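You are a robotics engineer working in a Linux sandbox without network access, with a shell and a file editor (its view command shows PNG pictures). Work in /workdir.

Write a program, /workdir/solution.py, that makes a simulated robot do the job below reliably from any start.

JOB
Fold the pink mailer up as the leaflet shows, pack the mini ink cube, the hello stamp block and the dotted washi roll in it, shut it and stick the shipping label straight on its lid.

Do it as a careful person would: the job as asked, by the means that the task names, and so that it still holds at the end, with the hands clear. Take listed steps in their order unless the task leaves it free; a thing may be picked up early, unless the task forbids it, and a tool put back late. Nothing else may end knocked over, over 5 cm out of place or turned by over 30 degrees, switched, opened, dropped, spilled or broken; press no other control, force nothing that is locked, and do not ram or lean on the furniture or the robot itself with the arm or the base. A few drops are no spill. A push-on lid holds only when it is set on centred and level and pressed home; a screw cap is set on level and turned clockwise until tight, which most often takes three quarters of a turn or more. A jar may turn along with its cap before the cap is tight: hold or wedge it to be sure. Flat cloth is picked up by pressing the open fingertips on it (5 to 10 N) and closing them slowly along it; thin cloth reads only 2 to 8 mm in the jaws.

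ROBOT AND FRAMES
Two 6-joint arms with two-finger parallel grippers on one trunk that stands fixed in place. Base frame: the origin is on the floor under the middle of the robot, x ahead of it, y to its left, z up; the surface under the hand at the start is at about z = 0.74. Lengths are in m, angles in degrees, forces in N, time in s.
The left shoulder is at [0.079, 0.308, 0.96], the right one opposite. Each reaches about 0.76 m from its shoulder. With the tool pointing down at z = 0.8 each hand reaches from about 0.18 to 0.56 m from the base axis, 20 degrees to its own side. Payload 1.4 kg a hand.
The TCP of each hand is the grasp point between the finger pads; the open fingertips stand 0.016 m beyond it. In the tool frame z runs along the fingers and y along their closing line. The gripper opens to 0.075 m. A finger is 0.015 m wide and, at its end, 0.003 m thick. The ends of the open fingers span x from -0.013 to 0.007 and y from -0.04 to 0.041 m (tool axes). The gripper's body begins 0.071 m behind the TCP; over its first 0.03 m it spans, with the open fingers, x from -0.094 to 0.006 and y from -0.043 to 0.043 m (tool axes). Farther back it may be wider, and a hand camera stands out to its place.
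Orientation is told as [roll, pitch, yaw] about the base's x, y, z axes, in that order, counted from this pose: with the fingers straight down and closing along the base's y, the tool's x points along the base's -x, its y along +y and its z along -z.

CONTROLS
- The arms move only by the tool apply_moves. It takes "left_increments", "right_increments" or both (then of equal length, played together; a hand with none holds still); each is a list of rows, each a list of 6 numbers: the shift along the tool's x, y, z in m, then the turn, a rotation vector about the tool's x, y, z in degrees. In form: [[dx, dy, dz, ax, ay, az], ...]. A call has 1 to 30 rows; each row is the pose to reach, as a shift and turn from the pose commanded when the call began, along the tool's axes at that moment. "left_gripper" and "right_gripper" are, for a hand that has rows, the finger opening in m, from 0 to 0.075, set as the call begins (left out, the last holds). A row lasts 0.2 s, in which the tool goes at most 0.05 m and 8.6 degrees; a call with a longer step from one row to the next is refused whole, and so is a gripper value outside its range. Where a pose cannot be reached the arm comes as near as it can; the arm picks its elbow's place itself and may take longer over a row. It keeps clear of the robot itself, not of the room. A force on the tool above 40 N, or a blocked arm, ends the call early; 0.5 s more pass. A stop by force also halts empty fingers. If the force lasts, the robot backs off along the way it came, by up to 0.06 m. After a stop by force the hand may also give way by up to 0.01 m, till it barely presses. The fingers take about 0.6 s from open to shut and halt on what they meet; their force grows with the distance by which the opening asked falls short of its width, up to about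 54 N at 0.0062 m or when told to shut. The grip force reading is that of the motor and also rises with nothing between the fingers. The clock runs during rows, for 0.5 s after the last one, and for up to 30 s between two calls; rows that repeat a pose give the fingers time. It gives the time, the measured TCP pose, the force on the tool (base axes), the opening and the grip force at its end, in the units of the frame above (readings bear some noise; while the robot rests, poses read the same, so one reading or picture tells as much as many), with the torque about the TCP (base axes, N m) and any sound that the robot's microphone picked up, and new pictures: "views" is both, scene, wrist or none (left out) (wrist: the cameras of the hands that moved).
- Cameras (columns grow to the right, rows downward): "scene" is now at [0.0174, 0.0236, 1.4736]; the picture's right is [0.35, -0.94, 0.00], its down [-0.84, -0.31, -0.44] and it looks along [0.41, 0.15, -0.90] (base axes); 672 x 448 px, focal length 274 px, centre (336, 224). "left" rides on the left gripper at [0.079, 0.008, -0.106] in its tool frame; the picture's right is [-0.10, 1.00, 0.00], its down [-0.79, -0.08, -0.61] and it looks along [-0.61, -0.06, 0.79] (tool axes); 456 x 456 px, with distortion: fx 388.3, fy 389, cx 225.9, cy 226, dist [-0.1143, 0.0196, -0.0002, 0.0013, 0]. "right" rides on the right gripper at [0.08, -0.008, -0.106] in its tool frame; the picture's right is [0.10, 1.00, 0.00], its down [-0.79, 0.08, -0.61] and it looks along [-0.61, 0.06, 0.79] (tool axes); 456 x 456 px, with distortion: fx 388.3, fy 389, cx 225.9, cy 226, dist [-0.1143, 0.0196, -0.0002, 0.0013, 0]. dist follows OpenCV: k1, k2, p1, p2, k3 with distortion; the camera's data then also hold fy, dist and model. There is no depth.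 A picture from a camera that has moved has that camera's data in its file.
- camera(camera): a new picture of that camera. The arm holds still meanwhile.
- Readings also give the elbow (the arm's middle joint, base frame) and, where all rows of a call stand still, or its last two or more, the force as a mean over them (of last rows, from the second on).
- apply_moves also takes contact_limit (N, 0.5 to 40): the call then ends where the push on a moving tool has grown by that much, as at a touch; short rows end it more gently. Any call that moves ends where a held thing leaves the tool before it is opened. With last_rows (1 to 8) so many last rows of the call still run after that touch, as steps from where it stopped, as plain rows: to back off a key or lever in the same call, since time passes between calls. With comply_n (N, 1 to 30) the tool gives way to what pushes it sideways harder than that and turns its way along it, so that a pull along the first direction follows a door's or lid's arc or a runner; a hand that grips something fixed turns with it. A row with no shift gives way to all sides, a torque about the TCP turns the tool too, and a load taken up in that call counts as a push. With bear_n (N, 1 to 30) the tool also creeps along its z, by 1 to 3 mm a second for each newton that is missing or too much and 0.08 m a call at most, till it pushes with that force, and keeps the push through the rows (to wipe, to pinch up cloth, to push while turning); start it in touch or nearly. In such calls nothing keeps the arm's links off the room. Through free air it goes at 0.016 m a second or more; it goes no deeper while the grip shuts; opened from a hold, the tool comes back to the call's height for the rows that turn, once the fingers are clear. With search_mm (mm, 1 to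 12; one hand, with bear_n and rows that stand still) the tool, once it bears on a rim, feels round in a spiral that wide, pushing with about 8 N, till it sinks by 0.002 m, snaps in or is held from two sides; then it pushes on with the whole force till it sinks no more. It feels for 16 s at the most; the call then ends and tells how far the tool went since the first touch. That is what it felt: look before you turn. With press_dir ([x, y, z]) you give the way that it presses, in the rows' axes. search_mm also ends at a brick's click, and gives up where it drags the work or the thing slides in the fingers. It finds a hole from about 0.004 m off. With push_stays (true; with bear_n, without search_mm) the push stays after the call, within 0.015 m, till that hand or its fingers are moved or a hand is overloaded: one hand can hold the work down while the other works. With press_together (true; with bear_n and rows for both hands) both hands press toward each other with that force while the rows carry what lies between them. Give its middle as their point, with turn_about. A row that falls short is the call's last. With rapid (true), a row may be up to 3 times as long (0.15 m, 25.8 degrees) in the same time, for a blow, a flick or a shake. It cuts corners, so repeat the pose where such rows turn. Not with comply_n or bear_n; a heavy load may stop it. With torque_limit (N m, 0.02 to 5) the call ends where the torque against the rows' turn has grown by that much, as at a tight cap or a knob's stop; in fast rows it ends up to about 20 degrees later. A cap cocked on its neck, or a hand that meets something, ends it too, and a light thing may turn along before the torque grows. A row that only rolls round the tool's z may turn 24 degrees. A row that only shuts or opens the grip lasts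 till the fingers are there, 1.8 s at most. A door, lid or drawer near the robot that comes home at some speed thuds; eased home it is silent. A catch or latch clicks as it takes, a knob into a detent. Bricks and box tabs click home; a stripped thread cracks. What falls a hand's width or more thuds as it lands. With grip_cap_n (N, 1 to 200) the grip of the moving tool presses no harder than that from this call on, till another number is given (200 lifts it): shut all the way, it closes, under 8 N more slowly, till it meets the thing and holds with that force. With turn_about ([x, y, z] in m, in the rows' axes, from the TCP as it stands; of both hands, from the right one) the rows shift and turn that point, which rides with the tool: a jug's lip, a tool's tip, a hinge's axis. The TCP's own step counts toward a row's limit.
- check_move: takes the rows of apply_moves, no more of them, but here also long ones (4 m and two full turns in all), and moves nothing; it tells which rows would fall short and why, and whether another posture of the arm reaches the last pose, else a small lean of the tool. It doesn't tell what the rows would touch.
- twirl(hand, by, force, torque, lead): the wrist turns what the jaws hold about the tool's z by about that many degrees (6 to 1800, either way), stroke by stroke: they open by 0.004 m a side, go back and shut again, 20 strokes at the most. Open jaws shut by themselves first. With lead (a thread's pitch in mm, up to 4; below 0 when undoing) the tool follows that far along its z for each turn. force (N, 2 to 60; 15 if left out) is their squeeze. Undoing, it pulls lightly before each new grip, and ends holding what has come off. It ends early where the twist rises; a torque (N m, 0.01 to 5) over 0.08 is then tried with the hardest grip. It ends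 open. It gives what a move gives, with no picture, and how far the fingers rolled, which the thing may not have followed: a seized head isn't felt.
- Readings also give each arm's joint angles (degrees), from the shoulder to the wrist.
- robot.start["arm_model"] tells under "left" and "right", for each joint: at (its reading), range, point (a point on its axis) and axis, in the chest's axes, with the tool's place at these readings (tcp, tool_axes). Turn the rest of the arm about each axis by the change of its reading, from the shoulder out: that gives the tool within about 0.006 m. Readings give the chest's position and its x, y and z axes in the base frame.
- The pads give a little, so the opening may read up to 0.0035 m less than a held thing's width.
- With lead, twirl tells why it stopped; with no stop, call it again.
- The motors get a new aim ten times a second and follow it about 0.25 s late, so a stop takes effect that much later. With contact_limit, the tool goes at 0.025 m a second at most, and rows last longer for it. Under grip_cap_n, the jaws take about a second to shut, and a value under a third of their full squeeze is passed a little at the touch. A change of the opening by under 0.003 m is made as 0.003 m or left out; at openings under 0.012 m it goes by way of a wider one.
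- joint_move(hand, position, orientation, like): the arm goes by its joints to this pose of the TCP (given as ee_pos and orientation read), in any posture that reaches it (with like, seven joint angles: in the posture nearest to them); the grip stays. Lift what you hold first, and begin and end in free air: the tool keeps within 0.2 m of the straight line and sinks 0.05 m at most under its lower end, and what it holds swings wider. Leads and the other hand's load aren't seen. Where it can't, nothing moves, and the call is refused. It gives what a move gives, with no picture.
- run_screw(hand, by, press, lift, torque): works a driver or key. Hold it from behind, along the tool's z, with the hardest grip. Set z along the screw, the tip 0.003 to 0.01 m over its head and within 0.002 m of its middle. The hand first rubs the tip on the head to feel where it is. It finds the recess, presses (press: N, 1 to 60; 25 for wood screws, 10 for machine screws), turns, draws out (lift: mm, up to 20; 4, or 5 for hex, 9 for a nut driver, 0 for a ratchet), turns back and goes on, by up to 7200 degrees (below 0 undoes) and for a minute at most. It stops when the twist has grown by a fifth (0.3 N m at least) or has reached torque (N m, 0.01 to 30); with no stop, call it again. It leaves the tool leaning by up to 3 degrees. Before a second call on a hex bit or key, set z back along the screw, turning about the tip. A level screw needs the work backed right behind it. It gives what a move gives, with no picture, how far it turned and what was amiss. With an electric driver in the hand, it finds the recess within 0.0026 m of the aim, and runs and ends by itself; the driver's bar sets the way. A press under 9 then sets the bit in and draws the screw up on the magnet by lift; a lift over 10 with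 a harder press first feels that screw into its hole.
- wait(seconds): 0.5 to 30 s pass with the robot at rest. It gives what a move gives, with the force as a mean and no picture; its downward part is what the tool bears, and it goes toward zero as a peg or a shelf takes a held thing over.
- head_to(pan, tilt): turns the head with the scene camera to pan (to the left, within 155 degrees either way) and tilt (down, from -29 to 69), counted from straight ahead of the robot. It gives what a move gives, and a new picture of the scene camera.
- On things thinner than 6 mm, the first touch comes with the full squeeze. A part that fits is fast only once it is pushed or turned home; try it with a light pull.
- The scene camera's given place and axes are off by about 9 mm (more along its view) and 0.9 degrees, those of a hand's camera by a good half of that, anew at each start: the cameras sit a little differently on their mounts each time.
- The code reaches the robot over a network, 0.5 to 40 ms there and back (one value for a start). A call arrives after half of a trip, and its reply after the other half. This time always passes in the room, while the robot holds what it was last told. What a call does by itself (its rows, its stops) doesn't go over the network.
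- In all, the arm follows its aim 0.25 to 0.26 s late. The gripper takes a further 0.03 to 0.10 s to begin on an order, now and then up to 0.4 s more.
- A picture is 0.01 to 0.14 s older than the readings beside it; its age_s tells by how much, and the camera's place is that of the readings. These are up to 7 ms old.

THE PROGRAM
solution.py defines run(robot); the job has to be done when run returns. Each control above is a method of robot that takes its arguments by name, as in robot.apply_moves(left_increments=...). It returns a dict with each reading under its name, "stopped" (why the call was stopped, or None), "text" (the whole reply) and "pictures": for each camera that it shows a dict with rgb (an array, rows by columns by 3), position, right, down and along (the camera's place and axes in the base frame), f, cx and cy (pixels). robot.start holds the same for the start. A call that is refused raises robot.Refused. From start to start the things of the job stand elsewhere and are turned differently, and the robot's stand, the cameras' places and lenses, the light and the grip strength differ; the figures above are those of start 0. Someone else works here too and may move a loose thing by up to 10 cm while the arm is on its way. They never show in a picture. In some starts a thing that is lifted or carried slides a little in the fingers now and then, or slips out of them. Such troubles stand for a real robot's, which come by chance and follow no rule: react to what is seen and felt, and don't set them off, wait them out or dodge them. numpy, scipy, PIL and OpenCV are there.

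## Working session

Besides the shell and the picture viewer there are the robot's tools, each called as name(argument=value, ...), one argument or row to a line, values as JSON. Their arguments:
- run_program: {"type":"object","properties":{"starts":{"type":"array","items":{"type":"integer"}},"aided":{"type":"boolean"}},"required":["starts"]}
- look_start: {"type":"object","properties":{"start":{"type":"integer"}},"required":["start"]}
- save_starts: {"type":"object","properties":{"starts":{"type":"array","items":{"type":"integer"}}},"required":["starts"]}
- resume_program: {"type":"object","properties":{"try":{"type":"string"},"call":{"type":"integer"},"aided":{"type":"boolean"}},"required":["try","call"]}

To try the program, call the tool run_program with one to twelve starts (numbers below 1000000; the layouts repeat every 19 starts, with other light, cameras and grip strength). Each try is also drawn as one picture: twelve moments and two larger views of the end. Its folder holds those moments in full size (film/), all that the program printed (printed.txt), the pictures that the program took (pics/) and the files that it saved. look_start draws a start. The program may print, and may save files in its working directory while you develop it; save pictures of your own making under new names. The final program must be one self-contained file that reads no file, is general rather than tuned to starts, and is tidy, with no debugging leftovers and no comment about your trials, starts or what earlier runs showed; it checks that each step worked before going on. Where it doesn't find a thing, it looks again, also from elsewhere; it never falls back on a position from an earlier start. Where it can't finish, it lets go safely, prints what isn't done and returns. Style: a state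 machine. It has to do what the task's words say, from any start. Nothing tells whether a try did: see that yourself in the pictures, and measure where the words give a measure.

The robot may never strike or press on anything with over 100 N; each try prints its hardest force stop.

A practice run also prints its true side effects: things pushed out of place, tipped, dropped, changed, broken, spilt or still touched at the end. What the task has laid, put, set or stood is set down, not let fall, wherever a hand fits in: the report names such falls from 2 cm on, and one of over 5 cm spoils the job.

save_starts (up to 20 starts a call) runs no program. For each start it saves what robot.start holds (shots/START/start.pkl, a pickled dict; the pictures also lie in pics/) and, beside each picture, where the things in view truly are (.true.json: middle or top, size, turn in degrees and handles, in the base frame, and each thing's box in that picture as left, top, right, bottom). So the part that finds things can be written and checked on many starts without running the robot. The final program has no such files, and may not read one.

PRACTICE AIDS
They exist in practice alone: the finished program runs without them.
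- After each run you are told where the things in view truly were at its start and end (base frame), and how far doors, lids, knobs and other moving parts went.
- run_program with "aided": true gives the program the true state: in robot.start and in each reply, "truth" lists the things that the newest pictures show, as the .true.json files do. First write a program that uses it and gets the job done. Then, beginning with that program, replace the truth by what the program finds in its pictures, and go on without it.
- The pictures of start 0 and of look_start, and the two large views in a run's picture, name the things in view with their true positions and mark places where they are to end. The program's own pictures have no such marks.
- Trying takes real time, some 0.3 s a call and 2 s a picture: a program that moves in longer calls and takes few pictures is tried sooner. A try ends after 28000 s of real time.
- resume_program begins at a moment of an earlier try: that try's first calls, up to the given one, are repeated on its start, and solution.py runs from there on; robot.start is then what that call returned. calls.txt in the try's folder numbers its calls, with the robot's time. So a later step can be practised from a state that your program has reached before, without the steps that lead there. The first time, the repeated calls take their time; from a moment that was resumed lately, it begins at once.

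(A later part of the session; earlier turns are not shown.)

```bash
cd /workdir && cat src/50_motion.py src/60_job.py dev/harness.py dev/build.py
```

```text
# ---------------------------------------------------------------------------------------------
# Moving the arms

JOINT_DRAG = vec(0.28, 0.68, 0.54, 0.36, 0.48, 0.38)  # degrees by which friction holds a joint back
JOINT_GIVE = np.degrees(1 / vec(80, 80, 80, 10, 10, 10))  # degrees per N m
ROW_TIME = 0.2


def in_steps(paths, shift, twist):
    """Splits the legs of equally long paths alike, so that no step is longer than given."""
    steps = {hand: [] for hand in paths}
    for leg in range(len(next(iter(paths.values()))) - 1):
        spans = np.array([apart(poses[leg], poses[leg + 1]) for poses in paths.values()])
        count = max(1, int(np.ceil((spans / (shift, twist)).max() - 0.05)))
        for hand, poses in paths.items():
            steps[hand] += [blend(poses[leg], poses[leg + 1], (k + 1) / count) for k in range(count)]
    return steps


def shortfall(reply):
    for length, angle in re.findall(r"short by ([\d.]+) m and ([\d.]+) degrees", reply["text"]):
        if float(length) > 0.008 or float(angle) > 6:
            return "out of reach"
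    return None


class Arm:
    """What one arm has been told."""

    def __init__(self, hand, reply):
        self.hand = hand
        self.goal = read_joints(reply, hand)
        self.command = read_pose(reply, hand)
        self.heading = np.zeros(6)
        self.trim = np.zeros(6)
        self.push = np.zeros(3)
        self.in_step = False

    def levers(self):
        chain = Chain(self.hand, self.goal)
        return chain.levers(chain.pose[:3, 3]) / 1000

    def give(self):
        """How far the joints are told to go beyond the goal for the sake of the push."""
        return self.levers() @ self.push * (JOINT_GIVE + JOINT_FLEX)


class Body:
    """Moves the fingertips along true paths, allowing for the arms' errors, friction and give."""

    def __init__(self, robot, tracker):
        self.robot, self.tracker, self.reply = robot, tracker, robot.start
        self.arms = {hand: Arm(hand, self.reply) for hand in HANDS}
        self.sounds = []

    # -- readings

    def note(self, reply):
        self.reply = reply
        self.sounds += [str(value) for key, value in reply.items() if "sound" in key or "heard" in key]

    def chain(self, hand, q):
        return true_chain(hand, q, self.tracker.errors(hand), self.arms[hand].heading[0])

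    def torques(self, hand):
        arm = self.arms[hand]
        return (arm.goal + arm.give() - read_joints(self.reply, hand)) / JOINT_GIVE

    def force(self, hand):
        """What the fingertips exert, told from how far the soft joints are held back."""
        levers = self.arms[hand].levers()
        return np.linalg.solve(levers.T * JOINT_GIVE @ levers, levers.T * JOINT_GIVE @ self.torques(hand))

    def joints(self, hand):
        return read_joints(self.reply, hand) - JOINT_FLEX * self.torques(hand)

    def pose(self, hand):
        """Where the hand is."""
        return self.chain(hand, self.joints(hand)).pose

    def goal(self, hand):
        """Where the hand was last sent."""
        return true_chain(hand, self.arms[hand].goal, self.tracker.errors(hand)).pose

    def gap(self, hand):
        return 1000 * self.reply[hand + "_finger_gap"]

    def view(self, name):
        picture = self.robot.camera(camera=name)["pictures"][name]
        view = View(name, picture, {hand: self.joints(hand) for hand in HANDS},
                    {hand: self.arms[hand].heading[0] for hand in HANDS}, {hand: self.gap(hand) for hand in HANDS})
        self.tracker.aim(view)
        return view

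    def joints_for(self, hand, pose):
        """The joint readings at which the hand truly has a pose, and their room to the limits."""
        asked, errors = pose, self.tracker.errors(hand)
        for _ in range(3):
            q, room = solve_arm(hand, asked)
            asked = Chain(hand, q).pose @ inverse(true_chain(hand, q, errors).pose) @ pose
        return solve_arm(hand, asked)

    # -- commands

    def command_for(self, hand, q, push):
        """The pose to ask for, so that the joints come to q and the fingertips exert push."""
        arm = self.arms[hand]
        heading = np.clip(arm.heading + (q - arm.goal) / 0.06, -1, 1)
        arm.trim *= (1 - np.abs(heading - arm.heading) / 2) * np.exp(-np.abs(q - arm.goal) / 3)
        arm.goal, arm.heading, arm.push = q, heading, push
        lead = JOINT_DRAG * heading + arm.trim + arm.give()
        lead[0] += JOINT_PLAY[0] * heading[0]
        return Chain(hand, q + lead).pose

    def send(self, commands, grips=None, **options):
        """Plays lists of commanded poses, one a row. Card that slides in the fingers only interrupts them."""
        to_tcp = frame(-TIP_BEYOND_TCP * EZ)
        slips = 0
        while len(next(iter(commands.values()))):
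            commands = in_steps({hand: [self.arms[hand].command] + poses for hand, poses in commands.items()}, 46, 8)
            arguments = dict(options)
            for hand, poses in commands.items():
                back = inverse(self.arms[hand].command @ to_tcp)
                steps = [back @ pose @ to_tcp for pose in poses[:30]]
                arguments[hand + "_increments"] = [[*(step[:3, 3] / 1000).tolist(), *rotvec_of(step[:3, :3]).tolist()]
                                                   for step in steps]
                if hand in (grips or {}):
                    arguments[hand + "_gripper"] = float(np.clip(grips[hand], 0, OPEN)) / 1000
            try:
                self.note(self.robot.apply_moves(**arguments))
                problem = self.reply["stopped"] or shortfall(self.reply)
            except self.robot.Refused as refusal:
                problem = str(refusal)
            if problem and "left the tool" in problem and slips < 6:
                slips += 1
                done = int(re.search(r"row (\d+)", problem + " row 1").group(1)) - 1
                for hand, arm in self.arms.items():
                    commands.setdefault(hand, [arm.command] * len(poses))
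                    arm.command = read_pose(self.reply, hand)
            elif problem:
                for hand in HANDS if self.reply["stopped"] else commands:
                    self.arms[hand] = Arm(hand, self.reply)
                raise Trouble(f"a move was cut short ({problem})")
            else:
                done = 30
                for hand, poses in commands.items():
                    self.arms[hand].command = poses[:30][-1]
            commands = {hand: poses[done:] for hand, poses in commands.items()}

    def play(self, joint_paths, pushes=None, grips=None, **options):
        """Plays joint paths together; a hand's push changes evenly to its new value."""
        count = max(len(path) for path in joint_paths.values())
        commands = {}
        for hand, path in joint_paths.items():
            path = list(path) + [path[-1]] * (count - len(path))
            push = np.asarray((pushes or {}).get(hand, np.zeros(3)), float)
            if push.ndim == 1:
                old = self.arms[hand].push
                push = [old + (push - old) * min(1.0, (k + 1) / min(count, 2)) for k in range(count)]
            commands[hand] = [self.command_for(hand, q, push[min(k, len(push) - 1)]) for k, q in enumerate(path)]
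        self.send(commands, grips, **options)

    def follow(self, paths, speed=60.0, pushes=None, grips=None, **options):
        """Leads the hands straight through their lists of poses, in step with each other."""
        legs = max(len(path) for path in paths.values())
        stops = {hand: [self.goal(hand)] + list(path) + [path[-1]] * (legs - len(path)) for hand, path in paths.items()}
        joint_paths = {hand: [] for hand in paths}
        for hand, poses in in_steps(stops, speed * ROW_TIME, min(6.0, speed / 8)).items():
            for pose in poses:
                q, room = self.joints_for(hand, pose)
                if room < 1:
                    raise Trouble(f"the {hand} hand cannot reach {pose[:3, 3].round()}")
                joint_paths[hand].append(q)
        self.play(joint_paths, pushes, grips, **options)

    def move(self, hand, *poses, speed=60.0, push=(0, 0, 0), gap=None, **options):
        self.follow({hand: poses}, speed, {hand: push}, None if gap is None else {hand: gap}, **options)

    def grip(self, hand, gap, **options):
        """Sets the fingers' opening and waits for them."""
        self.send({hand: [self.arms[hand].command] * 2}, {hand: gap}, **options)

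    def settle(self, *hands, within=0.7, tries=3):
        """Trims the command until the free hands are where they were sent."""
        for _ in range(tries):
            astray = [hand for hand in hands if apart(self.pose(hand), self.goal(hand))[0] > within]
            for hand in astray:
                arm = self.arms[hand]
                miss = arm.goal - read_joints(self.reply, hand)
                miss[0] += JOINT_PLAY[0] * arm.heading[0]
                turned_back = (miss * arm.heading < 0) & (np.abs(miss) > 0.08)
                arm.trim = np.where(turned_back, 0, arm.trim + miss)
                arm.heading = np.where(turned_back, np.sign(miss), arm.heading)
            if astray:
                self.play({hand: [self.arms[hand].goal] for hand in astray})

    def get_in_step(self, hand):
        """Makes the commanded pose known again by naming it outright. Needs free air."""
        pose = read_pose(self.reply, hand)
        position = (place(pose, -TIP_BEYOND_TCP * EZ) + MAT_HEIGHT * EZ) / 1000
        try:
            self.note(self.robot.joint_move(hand=hand, position=position.tolist(), like=self.reply[hand + "_joint angles"],
                                            orientation=list(self.reply[hand + "_orientation"])))
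        except self.robot.Refused:
            return
        self.arms[hand] = Arm(hand, self.reply)
        self.arms[hand].command, self.arms[hand].in_step = pose, True

    def swing(self, targets, grips=None, speed=130.0):
        """Takes free hands to poses by turning their joints evenly."""
        ends, count = {}, 1
        for hand, pose in targets.items():
            if not self.arms[hand].in_step:
                self.get_in_step(hand)
            ends[hand], room = self.joints_for(hand, pose)
            if room < 1:
                raise Trouble(f"the {hand} hand cannot reach {pose[:3, 3].round()}")
            poses = [Chain(hand, q).pose for q in np.linspace(self.arms[hand].goal, ends[hand], 9)]
            spans = np.array([apart(a, b) for a, b in zip(poses, poses[1:])])
            count = max(count, int(np.ceil(8 * (spans / (speed * ROW_TIME, 6.5)).max())))
        shares = np.r_[np.arange(1, count), count - 0.4, count - 0.1, count] / count
        self.play({hand: self.arms[hand].goal + np.outer(shares, q - self.arms[hand].goal) for hand, q in ends.items()},
                  grips=grips)


def stance(tip, camera_side, lean=0.0, towards=0.0):
    """A hand pose: fingers down, camera to one compass side, the wrist then leant towards another."""
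    rotation = turn(lean * vec(-sin(towards), cos(towards), 0)) @ turn((camera_side + 180) * EZ) @ DOWN
    return frame(tip, rotation)


PARKED = {hand: stance((290, 400 * SIDE[hand], 190), 180) for hand in HANDS}


class Job:
    def __init__(self, robot):
        self.robot, self.tracker = robot, Tracker()
        self.body = Body(robot, self.tracker)

    def look(self, *names, **options):
        views = [self.body.view(name) for name in names]
        self.tracker.update(views, **options)
        return views

    def calibrate(self):
        for hand, s in SIDE.items():
            views = []
            for x, y, z, side, lean, towards in ((-20, 110, 110, 180, 0, 0), (10, 70, 60, 100, 10, 90), (20, 110, 50, 60, 30, 130),
                                                 (-30, 60, 40, 150, 30, 130), (-50, 110, 45, 200, 35, 90), (0, 120, 45, 235, 5, 90),
                                                 (-50, 100, 30, 170, 0, 0)):
                self.body.swing({hand: self.tracker.box @ stance((x, s * y, z), s * side, lean, s * towards)})
                views.append(self.body.view(hand))
                if len(views) == 3:
                    self.tracker.fit_fingertips(views[0], find_fingertips(views))
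                    self.tracker.update(views, (40, 25, 12, 7, 4, 3))
            self.tracker.update(views[3:])
            self.body.swing({hand: PARKED[hand]})



# ================= practice harness (not part of the final program) =================
import pickle, base64, zlib, time, traceback, copy, sys
np.set_printoptions(precision=1, suppress=True, linewidth=200)
SHORT={'front wall':'front','back wall':'back','lid':'lid','tuck flap':'flap'}
for _s in HANDS: SHORT.update({_s+' outer wall':_s+' outer',_s+' wall top':_s+' top',_s+' inner wall':_s+' inner',_s+' front ear':_s+' front ear',_s+' back ear':_s+' back ear',_s+' lid wing':_s+' wing'})
def abbr(n): return n if ' ' not in n else ''.join(w[0] for w in n.split())
LOGF=[]
def log(*a):
    if not LOGF: LOGF.append(open('log.txt','w'))
    print(*a,file=LOGF[0],flush=True)
def plain(o):
    if isinstance(o,dict): return {k:plain(v) for k,v in o.items()}
    if isinstance(o,(list,tuple)): return type(o)(plain(v) for v in o)
    if type(o).__name__ in globals() and hasattr(o,'__dict__'): return {'__cls__':type(o).__name__,**{k:plain(v) for k,v in o.__dict__.items() if k not in('robot','edges','reply','views') and not(k=='tracker' and isinstance(o,Body))}}
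    return o
def unplain(o):
    if isinstance(o,dict):
        d={k:unplain(v) for k,v in o.items() if k!='__cls__'}
        if '__cls__' not in o: return d
        x=object.__new__(globals()[o['__cls__']]); x.__dict__.update(d); return x
    if isinstance(o,(list,tuple)): return type(o)(unplain(v) for v in o)
    return o
class Spy:
    def __init__(s,robot,n=0): s._r=robot; s.n=n; s.start=robot.start; s.Refused=robot.Refused; s.truth=robot.start.get('truth'); s.t=0
    def __getattr__(s,name):
        def call(**kw):
            s.n+=1; o=getattr(s._r,name)(**kw); s.truth=o.get('truth'); s.t=o.get('time',s.t)
            odd={k:v for k,v in o.items() if not any(w in k for w in('left_','right_','joints allow','chest','head pan','text','time','pictures','truth','taken')) and v}
            if odd: log('  call',s.n,name,odd)
            return o
        return call
G={}
def truth_now():
    T={t['name']:t for t in G['spy'].truth or []}
    S={SHORT[n[12:]]:t for n,t in T.items() if n[12:] in SHORT}; A={n:t['now'] for n,t in S.items()}; m=T.get('pink mailer')
    if m and not m['tilt']:
        Bi=inverse(frame(vec(*m['centre'])*1e3,turn((m['yaw']+90)*EZ)))
        for n,t in S.items():
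            par=PANELS[n].parent
            if par not in A and par!='floor' and PANELS[par].parent=='floor':
                p=place(Bi,vec(*t['pivot'])*1e3)-PANELS[par].pivot*(1,1,0); A[par]=round(atan2(p[2],p@unit(PANELS[par].pivot*(1,1,0))))
    return T,A
def overlay(tr,view,edges=None):
    im=view.rgb[...,::-1].copy(); k=1
    if view.name=='scene':
        k=3; c=view.project(tr.box[:3,3]+[30,0,20]).astype(int); o=np.clip(c-76,0,[672-152,448-152]); im=cv2.resize(im[o[1]:o[1]+152,o[0]:o[0]+152],None,fx=3,fy=3,interpolation=cv2.INTER_CUBIC)
    else: o=np.zeros(2)
    f=lambda p:tuple(np.round(((p-o+.5)*k-.5)*8).astype(int).clip(-30000,30000).tolist())
    poses=tr.panels(); eye=view.pose[:3,3]; hid=tr.robot_mask(view)
    for n,P in poses.items():
        pts=place(P,np.c_[RIMS[n][:,:2],np.full(len(RIMS[n]),CARD/2)]); px=view.project(pts); ok=view.inside(px)&(first_hit(poses,eye,pts,n)>.99)&(sample(hid,px,0)==0)
        for p in px[ok]: cv2.circle(im,f(p),5,(255,60,0),-1,cv2.LINE_AA,3)
    if edges is not None:
        for p,m in zip(edges.target,edges.miss): cv2.circle(im,f(p),6,(0,255,255) if abs(m)<1.5 else (0,0,255),-1,cv2.LINE_AA,3)
    return im if view.name=='scene' else im[::-1,::-1].copy()
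_update=Tracker.update
def spy_update(self,views,*a,**k):
    pre=copy.deepcopy(plain(self)); r=_update(self,views,*a,**k)
    if 'spy' not in G: return r
    n=G['spy'].n; T,A=truth_now(); sd=np.sqrt(np.diag(self.cover))
    pickle.dump(dict(tr=pre,post=plain(self),views=plain(views),a=a,k=k,truth=G['spy'].truth),open(f'u{n:04d}.pkl','wb'))
    for e in self.edges: cv2.imwrite(f'o{n:04d}{e.view.name[0]}.jpg',overlay(self,e.view,e),[1,88])
    m=T.get('pink mailer')
    log(f'[{n}] look',''.join(v.name[0] for v in views),'box',self.state[BOX_AT+np.array([0,1,5])],tb(m),'agr %.2f/%d'%self.agreement(),
        ' '.join(f"{abbr(c)}={v:.0f}"+(f"~{s:.0f}" if s>1.5 else '')+(f"({A[c]:.0f})" if c in A else '') for (c,v),s in zip(self.angles.items(),sd[CREASE_AT:]) if abs(v)>.5 or abs(A.get(c,0))>.5))
    return r
Tracker.update=spy_update
def checkpoint(job,name):
    n=G['spy'].n; pickle.dump((n,plain(job)),open(f'c{n:04d}.pkl','wb')); log(f'== checkpoint {n} {name} t={G["spy"].t}')
def restore(robot):
    if RESUME is None: G['spy']=Spy(robot); return Job(G['spy'])
    n,d=pickle.loads(zlib.decompress(base64.b85decode(RESUME))); G['spy']=Spy(robot,n); old=unplain(d)
    if 'left_ee_pos' not in robot.start: G['spy'].start=G['spy'].wait(seconds=.5)
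    job=Job(G['spy']); job.tracker.__dict__.update(old.tracker.__dict__); job.body.__dict__.update(old.body.__dict__)
    job.__dict__.update({k:v for k,v in old.__dict__.items() if k not in('tracker','body')})
    for h in HANDS: job.body.arms[h].hand=h
    return job
def st(job,tag='',hands=HANDS):
    b=job.body; B=inverse(job.tracker.box); T,A=truth_now(); m=T.get('pink mailer')
    log(f'[{G["spy"].n}] {tag}',' '.join(f"{h[0]}{(B@b.pose(h))[:3,3]} e{B[:3,:3]@(b.pose(h)-b.goal(h))[:3,3]} F{B[:3,:3]@b.force(h)} g{b.gap(h):.1f}" for h in hands),tb(m),' '.join(f'{abbr(c)}:{A[c]:.0f}' for c in CREASES if abs(A.get(c,0))>.5))
def sync(j,*names,**nominal):
    j.body.view('scene')
    for n,a in truth_now()[1].items(): j.tracker.expect(n,a,1)
    m=truth_now()[0].get('pink mailer')
    if m: j.tracker.put_box(m['centre'][0]*1000,m['centre'][1]*1000,m['yaw']+90,.5,.5)
    return j.look(*names)
def ang(n): return truth_now()[1].get(n,np.nan)
def tb(m): return '' if not m else 'T%.0f,%.0f,%.0f'%(m['centre'][0]*1e3,m['centre'][1]*1e3,wrap(m['yaw']+90))+(' z%.0f t%s'%(m['centre'][2]*1e3-750,m['tilt']) if m['tilt'] or m['centre'][2]>.7505 else '')
def run(robot):
    try: main(robot)
    except Exception as e: log(traceback.format_exc()[-600:])
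#!/usr/bin/env python3
"""build.py EXPERIMENT.py [checkpoint.pkl] -> solution.py with harness;  build.py final -> clean solution.py"""
import sys,glob,base64,zlib
src=''.join(open(f).read() for f in sorted(glob.glob('/workdir/src/*.py')))
if sys.argv[1]!='final':
    src+=open('/workdir/dev/harness.py').read()
    open('/workdir/dev/lib.py','w').write(src)
    if sys.argv[1]=='lib': sys.exit()
    src+='\nRESUME=%r\n'%(base64.b85encode(zlib.compress(open(sys.argv[2],'rb').read())) if len(sys.argv)>2 else None)+(open('/workdir/dev/strokes.py').read() if 'W(j' in open(sys.argv[1]).read() else '')+open(sys.argv[1]).read()
compile(src,'solution.py','exec'); open('/workdir/solution.py','w').write(src.rstrip()+'\n')
```

```bash
cd /workdir && cat dev/strokes.py dev/e3_full.py dev/e4.py dev/e1.py
```

```text
MIRROR=np.diag([1.,-1,1,1])
def St(tip,cam,*leans,at=(0,0,0)):
    R=turn((cam+180)*EZ)@DOWN
    for l,t in leans: R=turn(l*vec(-sin(t),cos(t),0))@R
    return frame(tip,R)@frame(-vec(*at))
class W:
    def __init__(s,j,h): s.j,s.h,s.b=j,h,j.body
    def w(s,p): return s.j.tracker.box@(p if s.h=='left' else MIRROR@p@MIRROR)
    def local(s,p): p=inverse(s.j.tracker.box)@p; return p if s.h=='left' else MIRROR@p@MIRROR
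    def here(s): return s.local(s.b.goal(s.h))
    def go(s,*P,push=(0,0,0),**k): s.b.move(s.h,*[s.w(p) for p in P],push=(np.array(push,float)*(1,SIDE[s.h],1))@s.j.tracker.box[:3,:3].T,**k)
    def path(s,P,F,speed=60,**k):
        Q=[];R=[];last=s.here(); f0=(s.b.arms[s.h].push@s.j.tracker.box[:3,:3])*(1,SIDE[s.h],1)
        for p,f in zip(P,F):
            q=in_steps({0:[last,p]},speed*ROW_TIME,6)[0]; Q+=q; R+=[f0+(vec(*f)-f0)*(i+1)/len(q) for i in range(len(q))]; last,f0=p,vec(*f)
        s.go(*Q,push=R,speed=speed*1.5,**k)
    def by(s,*d,**k): s.go(shifted(s.here(),vec(*d)),**k)
    def swing(s,p,gap=0): s.b.swing({s.h:s.w(p)},{s.h:gap})
    def st(s,tag): st(s.j,tag,[s.h])
    def force(s): return (s.b.force(s.h)@s.j.tracker.box[:3,:3])*(1,SIDE[s.h],1)
    def wait(s,t): s.b.note(s.j.robot.wait(seconds=t))
def on(panel,p,**a): return place(folded(np.eye(4),{k.replace('_',' '):v for k,v in a.items()})[panel],p)
def hold_floor(h,f=14):
    H=lambda z:St((-20,60,z),75,(40,80),at=(6,0,0))
    h.swing(H(75)); h.go(H(6),speed=80); h.go(H(3),push=(0,0,-f))
def keys(v,*rows): r=np.array(rows,float); return [np.interp(v,r[:,0],c) for c in r.T[1:]]
def back_ear(h,e0,w0):
    def E(e):
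        lean,tow,z,w=keys(e,(0,42,66,10,w0),(22,48,70,10,w0),(45,50,74,12,w0),(68,55,90,17,w0),(85,60,102,22,w0),(92,54,135,27,w0),(105,45,155,27,w0),(130,45,164,26,w0-6),(160,45,184,25,w0-8))
        return St(on('left back ear',(51.5+z,80+38,-6),back=w,left_back_ear=e),170,(lean,tow))
    h.swing(shifted(E(e0-18),vec(0,35,30))); h.go(shifted(E(e0-18),vec(0,20,0)),E(e0-18))
    for A in(np.linspace(e0-10,20,4),(30,40,50),(60,70,80),(90,100,110),(120,130,140),(150,160)):
        h.go(*[E(e) for e in A],push=[-1.2*vec(cos(e),sin(e),0) for e in A]); h.st('ear%d'%A[-1])
    h.wait(8); h.b.view(h.h)
    h.go(*[E(e) for e in range(150,59,-10)]); h.st('off'); h.by(-10,50,40)
def nudge_back(h,a=90):
    h.go(BH(60,168,130),BH(60),speed=100); h.go(*[BH(a) for a in np.linspace(65,a+5,5)]); h.st('nudge'); h.go(BH(a-10),BH(a-20),BH(a-20,168,140),speed=80); h.st('nudged')
def flat_ear(h):
    def P(a,r=47,dz=0,tilt=-2): return St((-72,80+r*cos(a),r*sin(a)+dz),180,(tilt,90),at=(0,-1.8,0))
    F=lambda a,n,t=.5:(0,-n*cos(a)-t*sin(a),t*cos(a)-n*sin(a))
    h.swing(P(0,55,30))
    for N in(4.5,6):
        h.go(P(0,55,10)); h.go(P(0,54,1),speed=40); h.go(P(0,50),speed=20,push=(0,-.5,-1)); h.go(P(0),push=(0,-N,-.7)); h.b.view(h.h)
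        A=range(10,71,10); h.path([P(a) for a in A],[F(a,np.interp(a,(30,70),(N,2))) for a in A],speed=42); h.st('ear70')
        h.go(P(60,60),P(30,62)); h.st('rest')
        if ang('left front ear')>10: break
    h.go(P(5,52,tilt=15),P(5,42,tilt=15),P(25,34,tilt=15),*[P(a,32,tilt=10) for a in range(45,151,15)],push=(0,-.5,0)); h.st('ear150'); h.wait(8)
    h.go(*[P(a,32,tilt=10) for a in range(135,59,-15)]); h.st('off'); h.by(0,5,35)
def handle(h,top=78):
    def P(a,dz=0): return St(on('left front ear',(-82,120,1.35),front=a,left_front_ear=90)+dz*EZ,180,(np.interp(a,(0,80),(0,-20)),180),at=(0,0,-6))
    h.go(P(0,30),gap=34); h.go(P(0)); h.b.settle(h.h); h.b.grip(h.h,0,grip_cap_n=6); h.st('pinched %s'%h.b.reply[h.h+'_grasp_force'])
    for A in(range(3,30,6),range(33,top+1,5)):
        h.path([P(a) for a in A],[5*vec(sin(a+52),0,cos(a+52)) for a in A],speed=30); h.st(str(A[-1]))
    A=range(top-10,39,-10); h.path([P(a) for a in A],[(0,0,0) for a in A],speed=40); h.go(h.here(),gap=24,grip_cap_n=200); h.by(0,0,40); h.st('free')
def grab_front(h,a0):
    def H(a,dz=0,g=34): return St(on('front',(-51.5-30,45,0),front=a)+dz*EZ,90,(42,90),at=(6,-g/2,0))
    h.go(shifted(H(a0),vec(-28,0,45)),gap=34); h.go(shifted(H(a0),vec(-28,0,0))); h.b.view(h.h)
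    def H(a,g=34): return St(on('front',(-104.3,45,0),front=a)-20*EZ,90,(42,90),at=(6,-g/2,0))
    A=np.linspace(a0,90,8); h.path([H(a) for a in A],[2.5*vec(sin(a),0,cos(a)) for a in A],speed=40); h.st('90')
    P=St((-51.5,45,22),90,(42,90),at=(6,0,0))
    h.go(shifted(P,vec(4,0,8)),gap=10,speed=25); h.go(P,speed=30); h.b.grip(h.h,0,grip_cap_n=30); h.st('pinch'); h.go(P,push=(0,0,-14)); h.st('down')
U=lambda a:vec(cos(a),sin(a))
def S(o,t,i,r): return vec(83.2,1.35)+53.1*U(o)+6.9*U(o+t)+r*U(o+t+i)+1.8*U(o+t+i-90)
def SP(p,g=50,l=-2):
    lean=np.interp(p[0],(120,165),(22,0))
    return St((-28,*p),180,(lean,180),(l,90),at=(6,-g/2-1,0))
def side_up(h,R=31):
    P=SP; s=h.h
    def T(o,t,i,r,l):
        a=o+t+i; fl=101-l
        return P(S(o,t,i,r) if a>fl else S(o,t,i,52)-(52-r)*U(fl),l=l)
    def Fm(o,t,i,r,mo,mt):
        p=S(o,t,i,r); a=p-vec(83.2,1.35); c=a-53.1*U(o); return vec(0,*np.linalg.solve([[-a[1],a[0]],[-c[1],c[0]]],[mo,mt]))
    def F(a,n,t=1): return vec(0,*(t*U(a+90)-n*U(a)))
    def seat(N): h.go(P((202,4)),P((200,1)),speed=50); h.go(P((196,.5)),speed=20,push=(0,-.5,-1)); h.go(P((195,.5)),push=(0,-N,-1))
    def C(a,r=57): return P(vec(138,.3)+r*U(a))
    h.swing(P((204,70)),50); h.go(P((204,10))); h.b.view('scene')
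    for k in range(3):
        seat(4); h.go(C(13),speed=20,push=(0,-4,0)); h.go(*[C(13,58)]*5,C(13,64),push=[(0,-f,0) for f in(2,1.3,.8,.4,0,0)])
        seat(5); A=range(5,76,5)
        h.path([C(a) for a in A],[F(min(a,42),np.interp(a,(30,60,75),(6,4,2.5)),.5) for a in A]); h.st('curl')
        h.go(P((175,45)),P((202,40))); h.st('rest')
        if ang(s+' top')>10: break
    h.go(P((200,12),l=10))
    for Q in(((0,30,5),(0,38,8),(3,42,10),(10,48,11),(20,50,11),(30,50,11),(40,52,11)),((50,54,12),(60,58,12),(70,62,13),(78,66,13),(84,72,13))):
        h.path([T(*q,R,np.interp(q[0],(40,80),(10,0))) for q in Q],[Fm(*q,R if sum(q)>91 else 52,80,65) for q in Q],speed=45); h.st(str(Q[-1]))
def side_down(h):
    for t,i,g,R,f,cap in((78,35,50,31,-3,30),(85,52,38,33,-3,30),(90,62,31,37,-2,30),(90,68,27,40,-1,30),(90,84,13,43,1.5,45),(90,90,10,45,-7,45),(90,90,0,45,-7,30)):
        h.go(SP(S(89,t,i,R),max(g,9)),push=(0,.5,f),gap=g,grip_cap_n=cap); h.st(f'i{i} g{g} F{h.b.reply[h.h+"_grasp_force"]}')
    h.go(h.here()); h.go(h.here(),gap=30); h.st('open')
def padpose(p,az,g,lean,tilt,cam=90):
    s=about(vec(*p),tilt*vec(-sin(az),cos(az),0))@stance(p,az+cam,lean,az+cam)
    k=-np.sign(s[:3,1]@vec(cos(az),sin(az),0))
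    return s@frame((-6*(lean>0),k*g/2,0))
def back_pry(h):
    P=lambda a,out=0,dz=0:padpose((51.5+163*cos(a),67.4+out,163*sin(a)+dz),90,60,max(25,a),6)
    F=lambda a,n,t:(-t*sin(a),-n,t*cos(a))
    for N in(5.5,6.5,5):
        h.go(P(0,8,18),gap=60); h.go(P(0,7,1),speed=40); h.go(P(0,3,0),speed=20,push=F(0,.5,-1)); h.go(P(0,0,0),push=F(0,N,-.7))
        A=list(range(4,49,4)); h.go(*[P(a) for a in A],push=[F(a,N,1) for a in A]); h.st('top'); h.wait(1.5)
        A=list(range(44,19,-4)); h.go(*[P(a) for a in A],P(20,10),push=[F(a,N*(a-20)/28,0) for a in A]); h.st('rest')
        if ang('back')>8: break
    h.go(P(20,20,40),gap=0)
def BH(a,r=168,y=52,off=0):
    lean,depth,tow=keys(a,(20,56,9,102),(55,55,5,97),(85,54,1,88),(125,40,0,86))
    return St(on('lid',(51.5+r,y,-depth-off),back=a),180,(lean,tow),at=(6,0,0))
def back_raise(h):
    h.go(shifted(BH(9),vec(0,35,40)),shifted(BH(9),vec(0,35,0))); h.go(BH(9)); h.b.view('left')
    h.go(*[BH(a) for a in range(15,76,6)],speed=90); h.st('75')
    h.go(*[BH(a) for a in range(65,24,-10)],speed=120); h.st('rest')
def hold_flap(h):
    H=lambda z:St((-5,152,z),90,(42,90))
    h.go(shifted(h.here(),25*EZ),H(25),gap=75); h.go(H(5),speed=40); h.go(H(3),push=(0,0,-14))
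def back_over(h,a,f,first):
    Q=lambda a:BH(a,44,40,max(0,140-a)*.5)
    if first: h.go(*[BH(a) for a in range(35,136,10)],speed=90); h.go(Q(135))
    else: h.go(*[BH(a,70,40) for a in range(80,136,10)]); h.go(Q(135))
    h.go(Q(a),speed=20,push=(-f*sin(a)*.4,0,f*cos(a))); h.st(f'f{f}'); h.wait(8); h.st('8s')
    h.go(*[Q(a) for a in range(140,79,-10)]); h.st('off')
def pinch_front(h,y=38):
    P=lambda z:St((-51.5,y,z),90,(42,90),at=(6,0,0))
    h.swing(P(80),34); h.go(P(27)); h.b.settle(h.h); h.b.grip(h.h,0,grip_cap_n=30); h.go(P(27),push=(0,0,-14)); h.st('pinch')
def front_ear(h,e0):
    def E(e):
        lean,tow,z=keys(e,(-20,36,118,12),(60,42,110,12),(110,48,90,16),(160,50,80,20))
        return St(on('left front ear',(-51.5-z,80+38,-3-4*abs(sin(e))),front=89,left_front_ear=e),90,(lean,tow))
    h.swing(shifted(E(e0-22),vec(0,25,40))); h.go(shifted(E(e0-22),vec(0,15,0)),E(e0-22))
    for A in(np.linspace(e0-10,50,6),(60,70,80,90),range(100,161,10)):
        h.go(*[E(e) for e in A],push=[1.2*vec(cos(e),-sin(e),0) for e in A]); h.st('ear%d'%A[-1])
    h.wait(8); h.go(*[E(e) for e in range(150,59,-10)]); h.st('off'); h.by(0,50,40)
def release(h,gap=30,up=45):
    h.go(h.here()); h.go(h.here(),gap=gap); h.by(0,0,up); h.b.arms[h.h].in_step=False
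def wing(h,top=160,hold=8):
    def E(e):
        lean,tow=keys(e,(0,52,76),(50,56,80),(90,58,105),(120,58,135),(160,58,165))
        return St(on('left wing',(104.6+47,71.9+37,-6),back=90,lid=6*cos(e)*min(1,max(e,0)/15),left_wing=e),170,(lean,tow))
    h.swing(shifted(E(-25),vec(-20,60,10))); h.go(shifted(E(-25),vec(0,30,0)),E(-25))
    for A in(range(-10,51,10),(60,70,80,90),range(100,top+1,10)):
        h.go(*[E(e) for e in A],push=[-2.2*vec(cos(e),sin(e),0)*(e>0) for e in A]); h.st('wing%d'%A[-1])
    h.wait(hold); h.b.view(h.h)
    h.go(*[E(e) for e in range(top-10,59,-10)]); h.st('off'); h.by(-10,50,10)
def flap_pinch(h,top=85,tilt=10,beta=55):
    def P(f,out=0):
        return folded(np.eye(4),dict(back=90,lid=-tilt*min(1,f/60),flap=f))['flap']@inverse(folded(np.eye(4),dict(back=90))['flap'])@St((51.5,46+out,168),90,(beta,90),at=(6,0,0))
    h.swing(P(0,55),40); h.go(P(0)); h.b.settle(h.h); h.b.grip(h.h,0,grip_cap_n=25); h.st('pinch')
    for A in(range(5,41,5),range(45,top+1,5)):
        h.go(*[P(f) for f in A]); h.st('flap%d'%A[-1])
    h.wait(6); h.b.view(h.h)
    h.go(*[P(f) for f in range(top-5,44,-5)]); h.go(h.here(),gap=36); h.st('open'); h.go(P(45,55)); h.b.arms[h.h].in_step=False
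def hold_top(h,f=20):
    H=lambda z:St((-15,80,z),180,(45,90))
    h.swing(shifted(H(90),vec(0,30,0))); h.go(H(62)); h.b.settle(h.h); h.go(H(56.5),speed=20,push=(0,0,-2)); h.go(H(56.5),push=(0,0,-f)); h.st('hold')
def steer(h,r=27,y=0,fm=108,g=36):
    def pt(l,f): return on('flap',(204.2+r,y,0),back=90,lid=l,flap=f)
    def H(p,lean,at): return St(p,90,(28,90),(lean,180),at=(6,at,0))
    def P(l,f): return H(pt(l,f),np.interp(l,(20,60),(22,38)),-g/2)
    def F(l,f,ml,mf):
        p=pt(l,f); a=p-vec(51.5,0,54.45); c=p-on('lid',(204.2,0,1.35),back=90,lid=l)
        fx,fz=np.linalg.solve([[-a[2],a[0]],[-c[2],c[0]]],[ml,mf]); return vec(fx,0,fz)
    h.swing(shifted(P(0,48),vec(0,90,25)),g); h.go(shifted(P(0,48),vec(6,0,14))); h.b.settle(h.h); h.go(P(0,48),speed=30)
    for Q in(((2,55,40,20),(5,65,100,70),(7,80,130,130),(7,98,120,150)),((15,98,170,150),(25,98,170,150),(35,100,170,150)),((45,104,170,150),(50,fm,170,155)),((56,fm,170,160),),((62,fm,170,160),),((68,fm,170,160),),((74,105,170,150),)):
        h.path([P(*q[:2]) for q in Q],[F(*q) for q in Q],speed=40); h.b.view(OTHER[h.h]); h.st(str(Q[-1][:2]))
    R=norm(place(h.here(),(6,g/2,0))-(51.5,y,54.45))
    T=lambda l,lean,gg:H(on('lid',(104.6+R,y,0),back=90,lid=l),lean,gg/2)
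    h.go(T(76,15,g),push=(0,0,-3)); h.st('upright'); h.go(T(76,15,52),gap=52,push=(0,0,-3)); h.b.view(OTHER[h.h]); h.st('wide')
    for l,f in((83,4),(90,4),(90,8),(90,14)):
        h.go(T(l,15,52),push=(0,0,-f),speed=30); h.b.view('scene'); h.st(f'{l} {f}')
    h.wait(5); h.go(T(90,15,52)); h.by(0,0,40); h.b.view('scene'); h.st('off'); h.wait(20); h.b.view('scene'); h.st('20s')
def main(robot):
    j=restore(robot); b=j.body; L=W(j,'left'); R=W(j,'right'); b.view('scene')
    R.go(R.here(),push=(0,0,-22)); L.by(0,40,20)
    flat_ear(L); sync(j,'scene','left',lfe=90); checkpoint(j,'flat ear'); b.view('scene')
    handle(L); sync(j,'scene','left',front=40); checkpoint(j,'front'); b.view('scene')
    L.swing(St((214,45,60),180,(25,180)),60); back_pry(L); back_raise(L); sync(j,'left','right','scene',back=33); hold_flap(R); checkpoint(j,'back45'); b.view('scene')
    for k,(a,f) in enumerate(((146,8),(149,10),(152,12))):
        back_over(L,a,f,k==0)
        if ang('back')>85: break
    sync(j,'left','right','scene',back=88,be=-6); checkpoint(j,'back')
    L.by(0,110,0); L.by(0,0,20)
    back_ear(L,j.tracker.angles['left back ear'],88); sync(j,'scene','left',lbe=92); checkpoint(j,'back ear'); b.view('scene')
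    hold_flap(L); R.by(0,0,15); R.by(-50,0,40); grab_front(R,j.tracker.angles['front']); sync(j,'scene','left','right',front=90); checkpoint(j,'grabbed')
    L.by(0,0,15); L.by(-20,40,30); side_up(L); sync(j,'left','right','scene'); checkpoint(j,'up')
    side_down(L); sync(j,'left','right','scene'); checkpoint(j,'side')
def main(robot):
    j=restore(robot); b=j.body; L=W(j,'left'); R=W(j,'right'); b.view('scene')
    side_down(L); L.by(0,0,65); sync(j,'left','right','scene',lo=90,lt=78,li=101); checkpoint(j,'side')
    assert ang('left inner')>85
    R.go(R.here()); R.go(R.here(),gap=30); R.by(0,0,45); R.by(0,100,0); pinch_front(L); sync(j,'scene','right'); checkpoint(j,'swapped')
    R.by(0,50,0); back_ear(R,j.tracker.angles['right back ear'],86); sync(j,'scene','right',rbe=92); checkpoint(j,'back ear')
    front_ear(R,0); sync(j,'scene','right',rfe=92); checkpoint(j,'front ear')
    side_up(R); sync(j,'left','right','scene',ro=85,rt=72,ri=10); checkpoint(j,'up')
    side_down(R); R.by(0,0,65); sync(j,'left','right','scene'); checkpoint(j,'side')
def run(robot):
    j=restore(robot); b=j.body; tr=j.tracker
    m=truth_now()[0]['pink mailer']; tr.put_box(m['centre'][0]*1000,m['centre'][1]*1000,m['yaw']+90,1,1)
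    b.swing(PARKED); b.note(j.robot.head_to(pan=0,tilt=64)); j.look('scene',reaches=(30,20,9,4))
    j.calibrate(); j.look('scene'); checkpoint(j,'calibrated'); B=tr.box
    b.swing({'right':B@stance((0,-40,40),-150,15,-90),'left':B@stance((-72,140,40),180,30,90)},grips={'left':0,'right':0}); st(j,'swung')
    b.follow({'right':[B@stance((0,-40,10),-150,15,-90)],'left':[B@stance((-72,140,10),180,30,90)]},speed=40); st(j,'down')
    b.settle(*HANDS); st(j,'settled')
    for f in (0,3,6,12,6):
        b.move('right',B@stance((0,-40,2),-150,15,-90),speed=20,push=(0,0,-f)); st(j,f'push{f}',['right']); log(b.reply['right_wrist_force'])
    for z in (4,2,0,-2):
        b.move('left',B@stance((-72,140,z),180,30,90),speed=20); st(j,f'z{z}',['left']); log(b.reply['left_wrist_force'])
    b.move('left',B@stance((-72,131,1),180,30,90),speed=20,push=(0,0,-1)); st(j,'slide',['left'])
    b.move('left',B@stance((-72,124,1),180,30,90),speed=20,push=(0,-2,-1)); st(j,'slide',['left']); j.look('left')
    def arc(a,r): return B@stance((-72,80+r*cos(a),1+r*sin(a)),180,30,90)
    for a,r in((10,44),(25,42),(45,36),(70,32),(95,32)):
        b.move('left',arc(a,r),speed=25,push=(0,-2*(a<30),0)); st(j,f'arc{a}',['left'])
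    tr.expect('left front ear',95,20); j.look('left','scene')
    b.move('left',arc(20,45)); st(j,'released',['left']); tr.expect('left front ear',truth_now()[1].get('left front ear',60),20); j.look('left','scene','right')
    b.note(j.robot.wait(seconds=10)); st(j,'10s',['left'])
```

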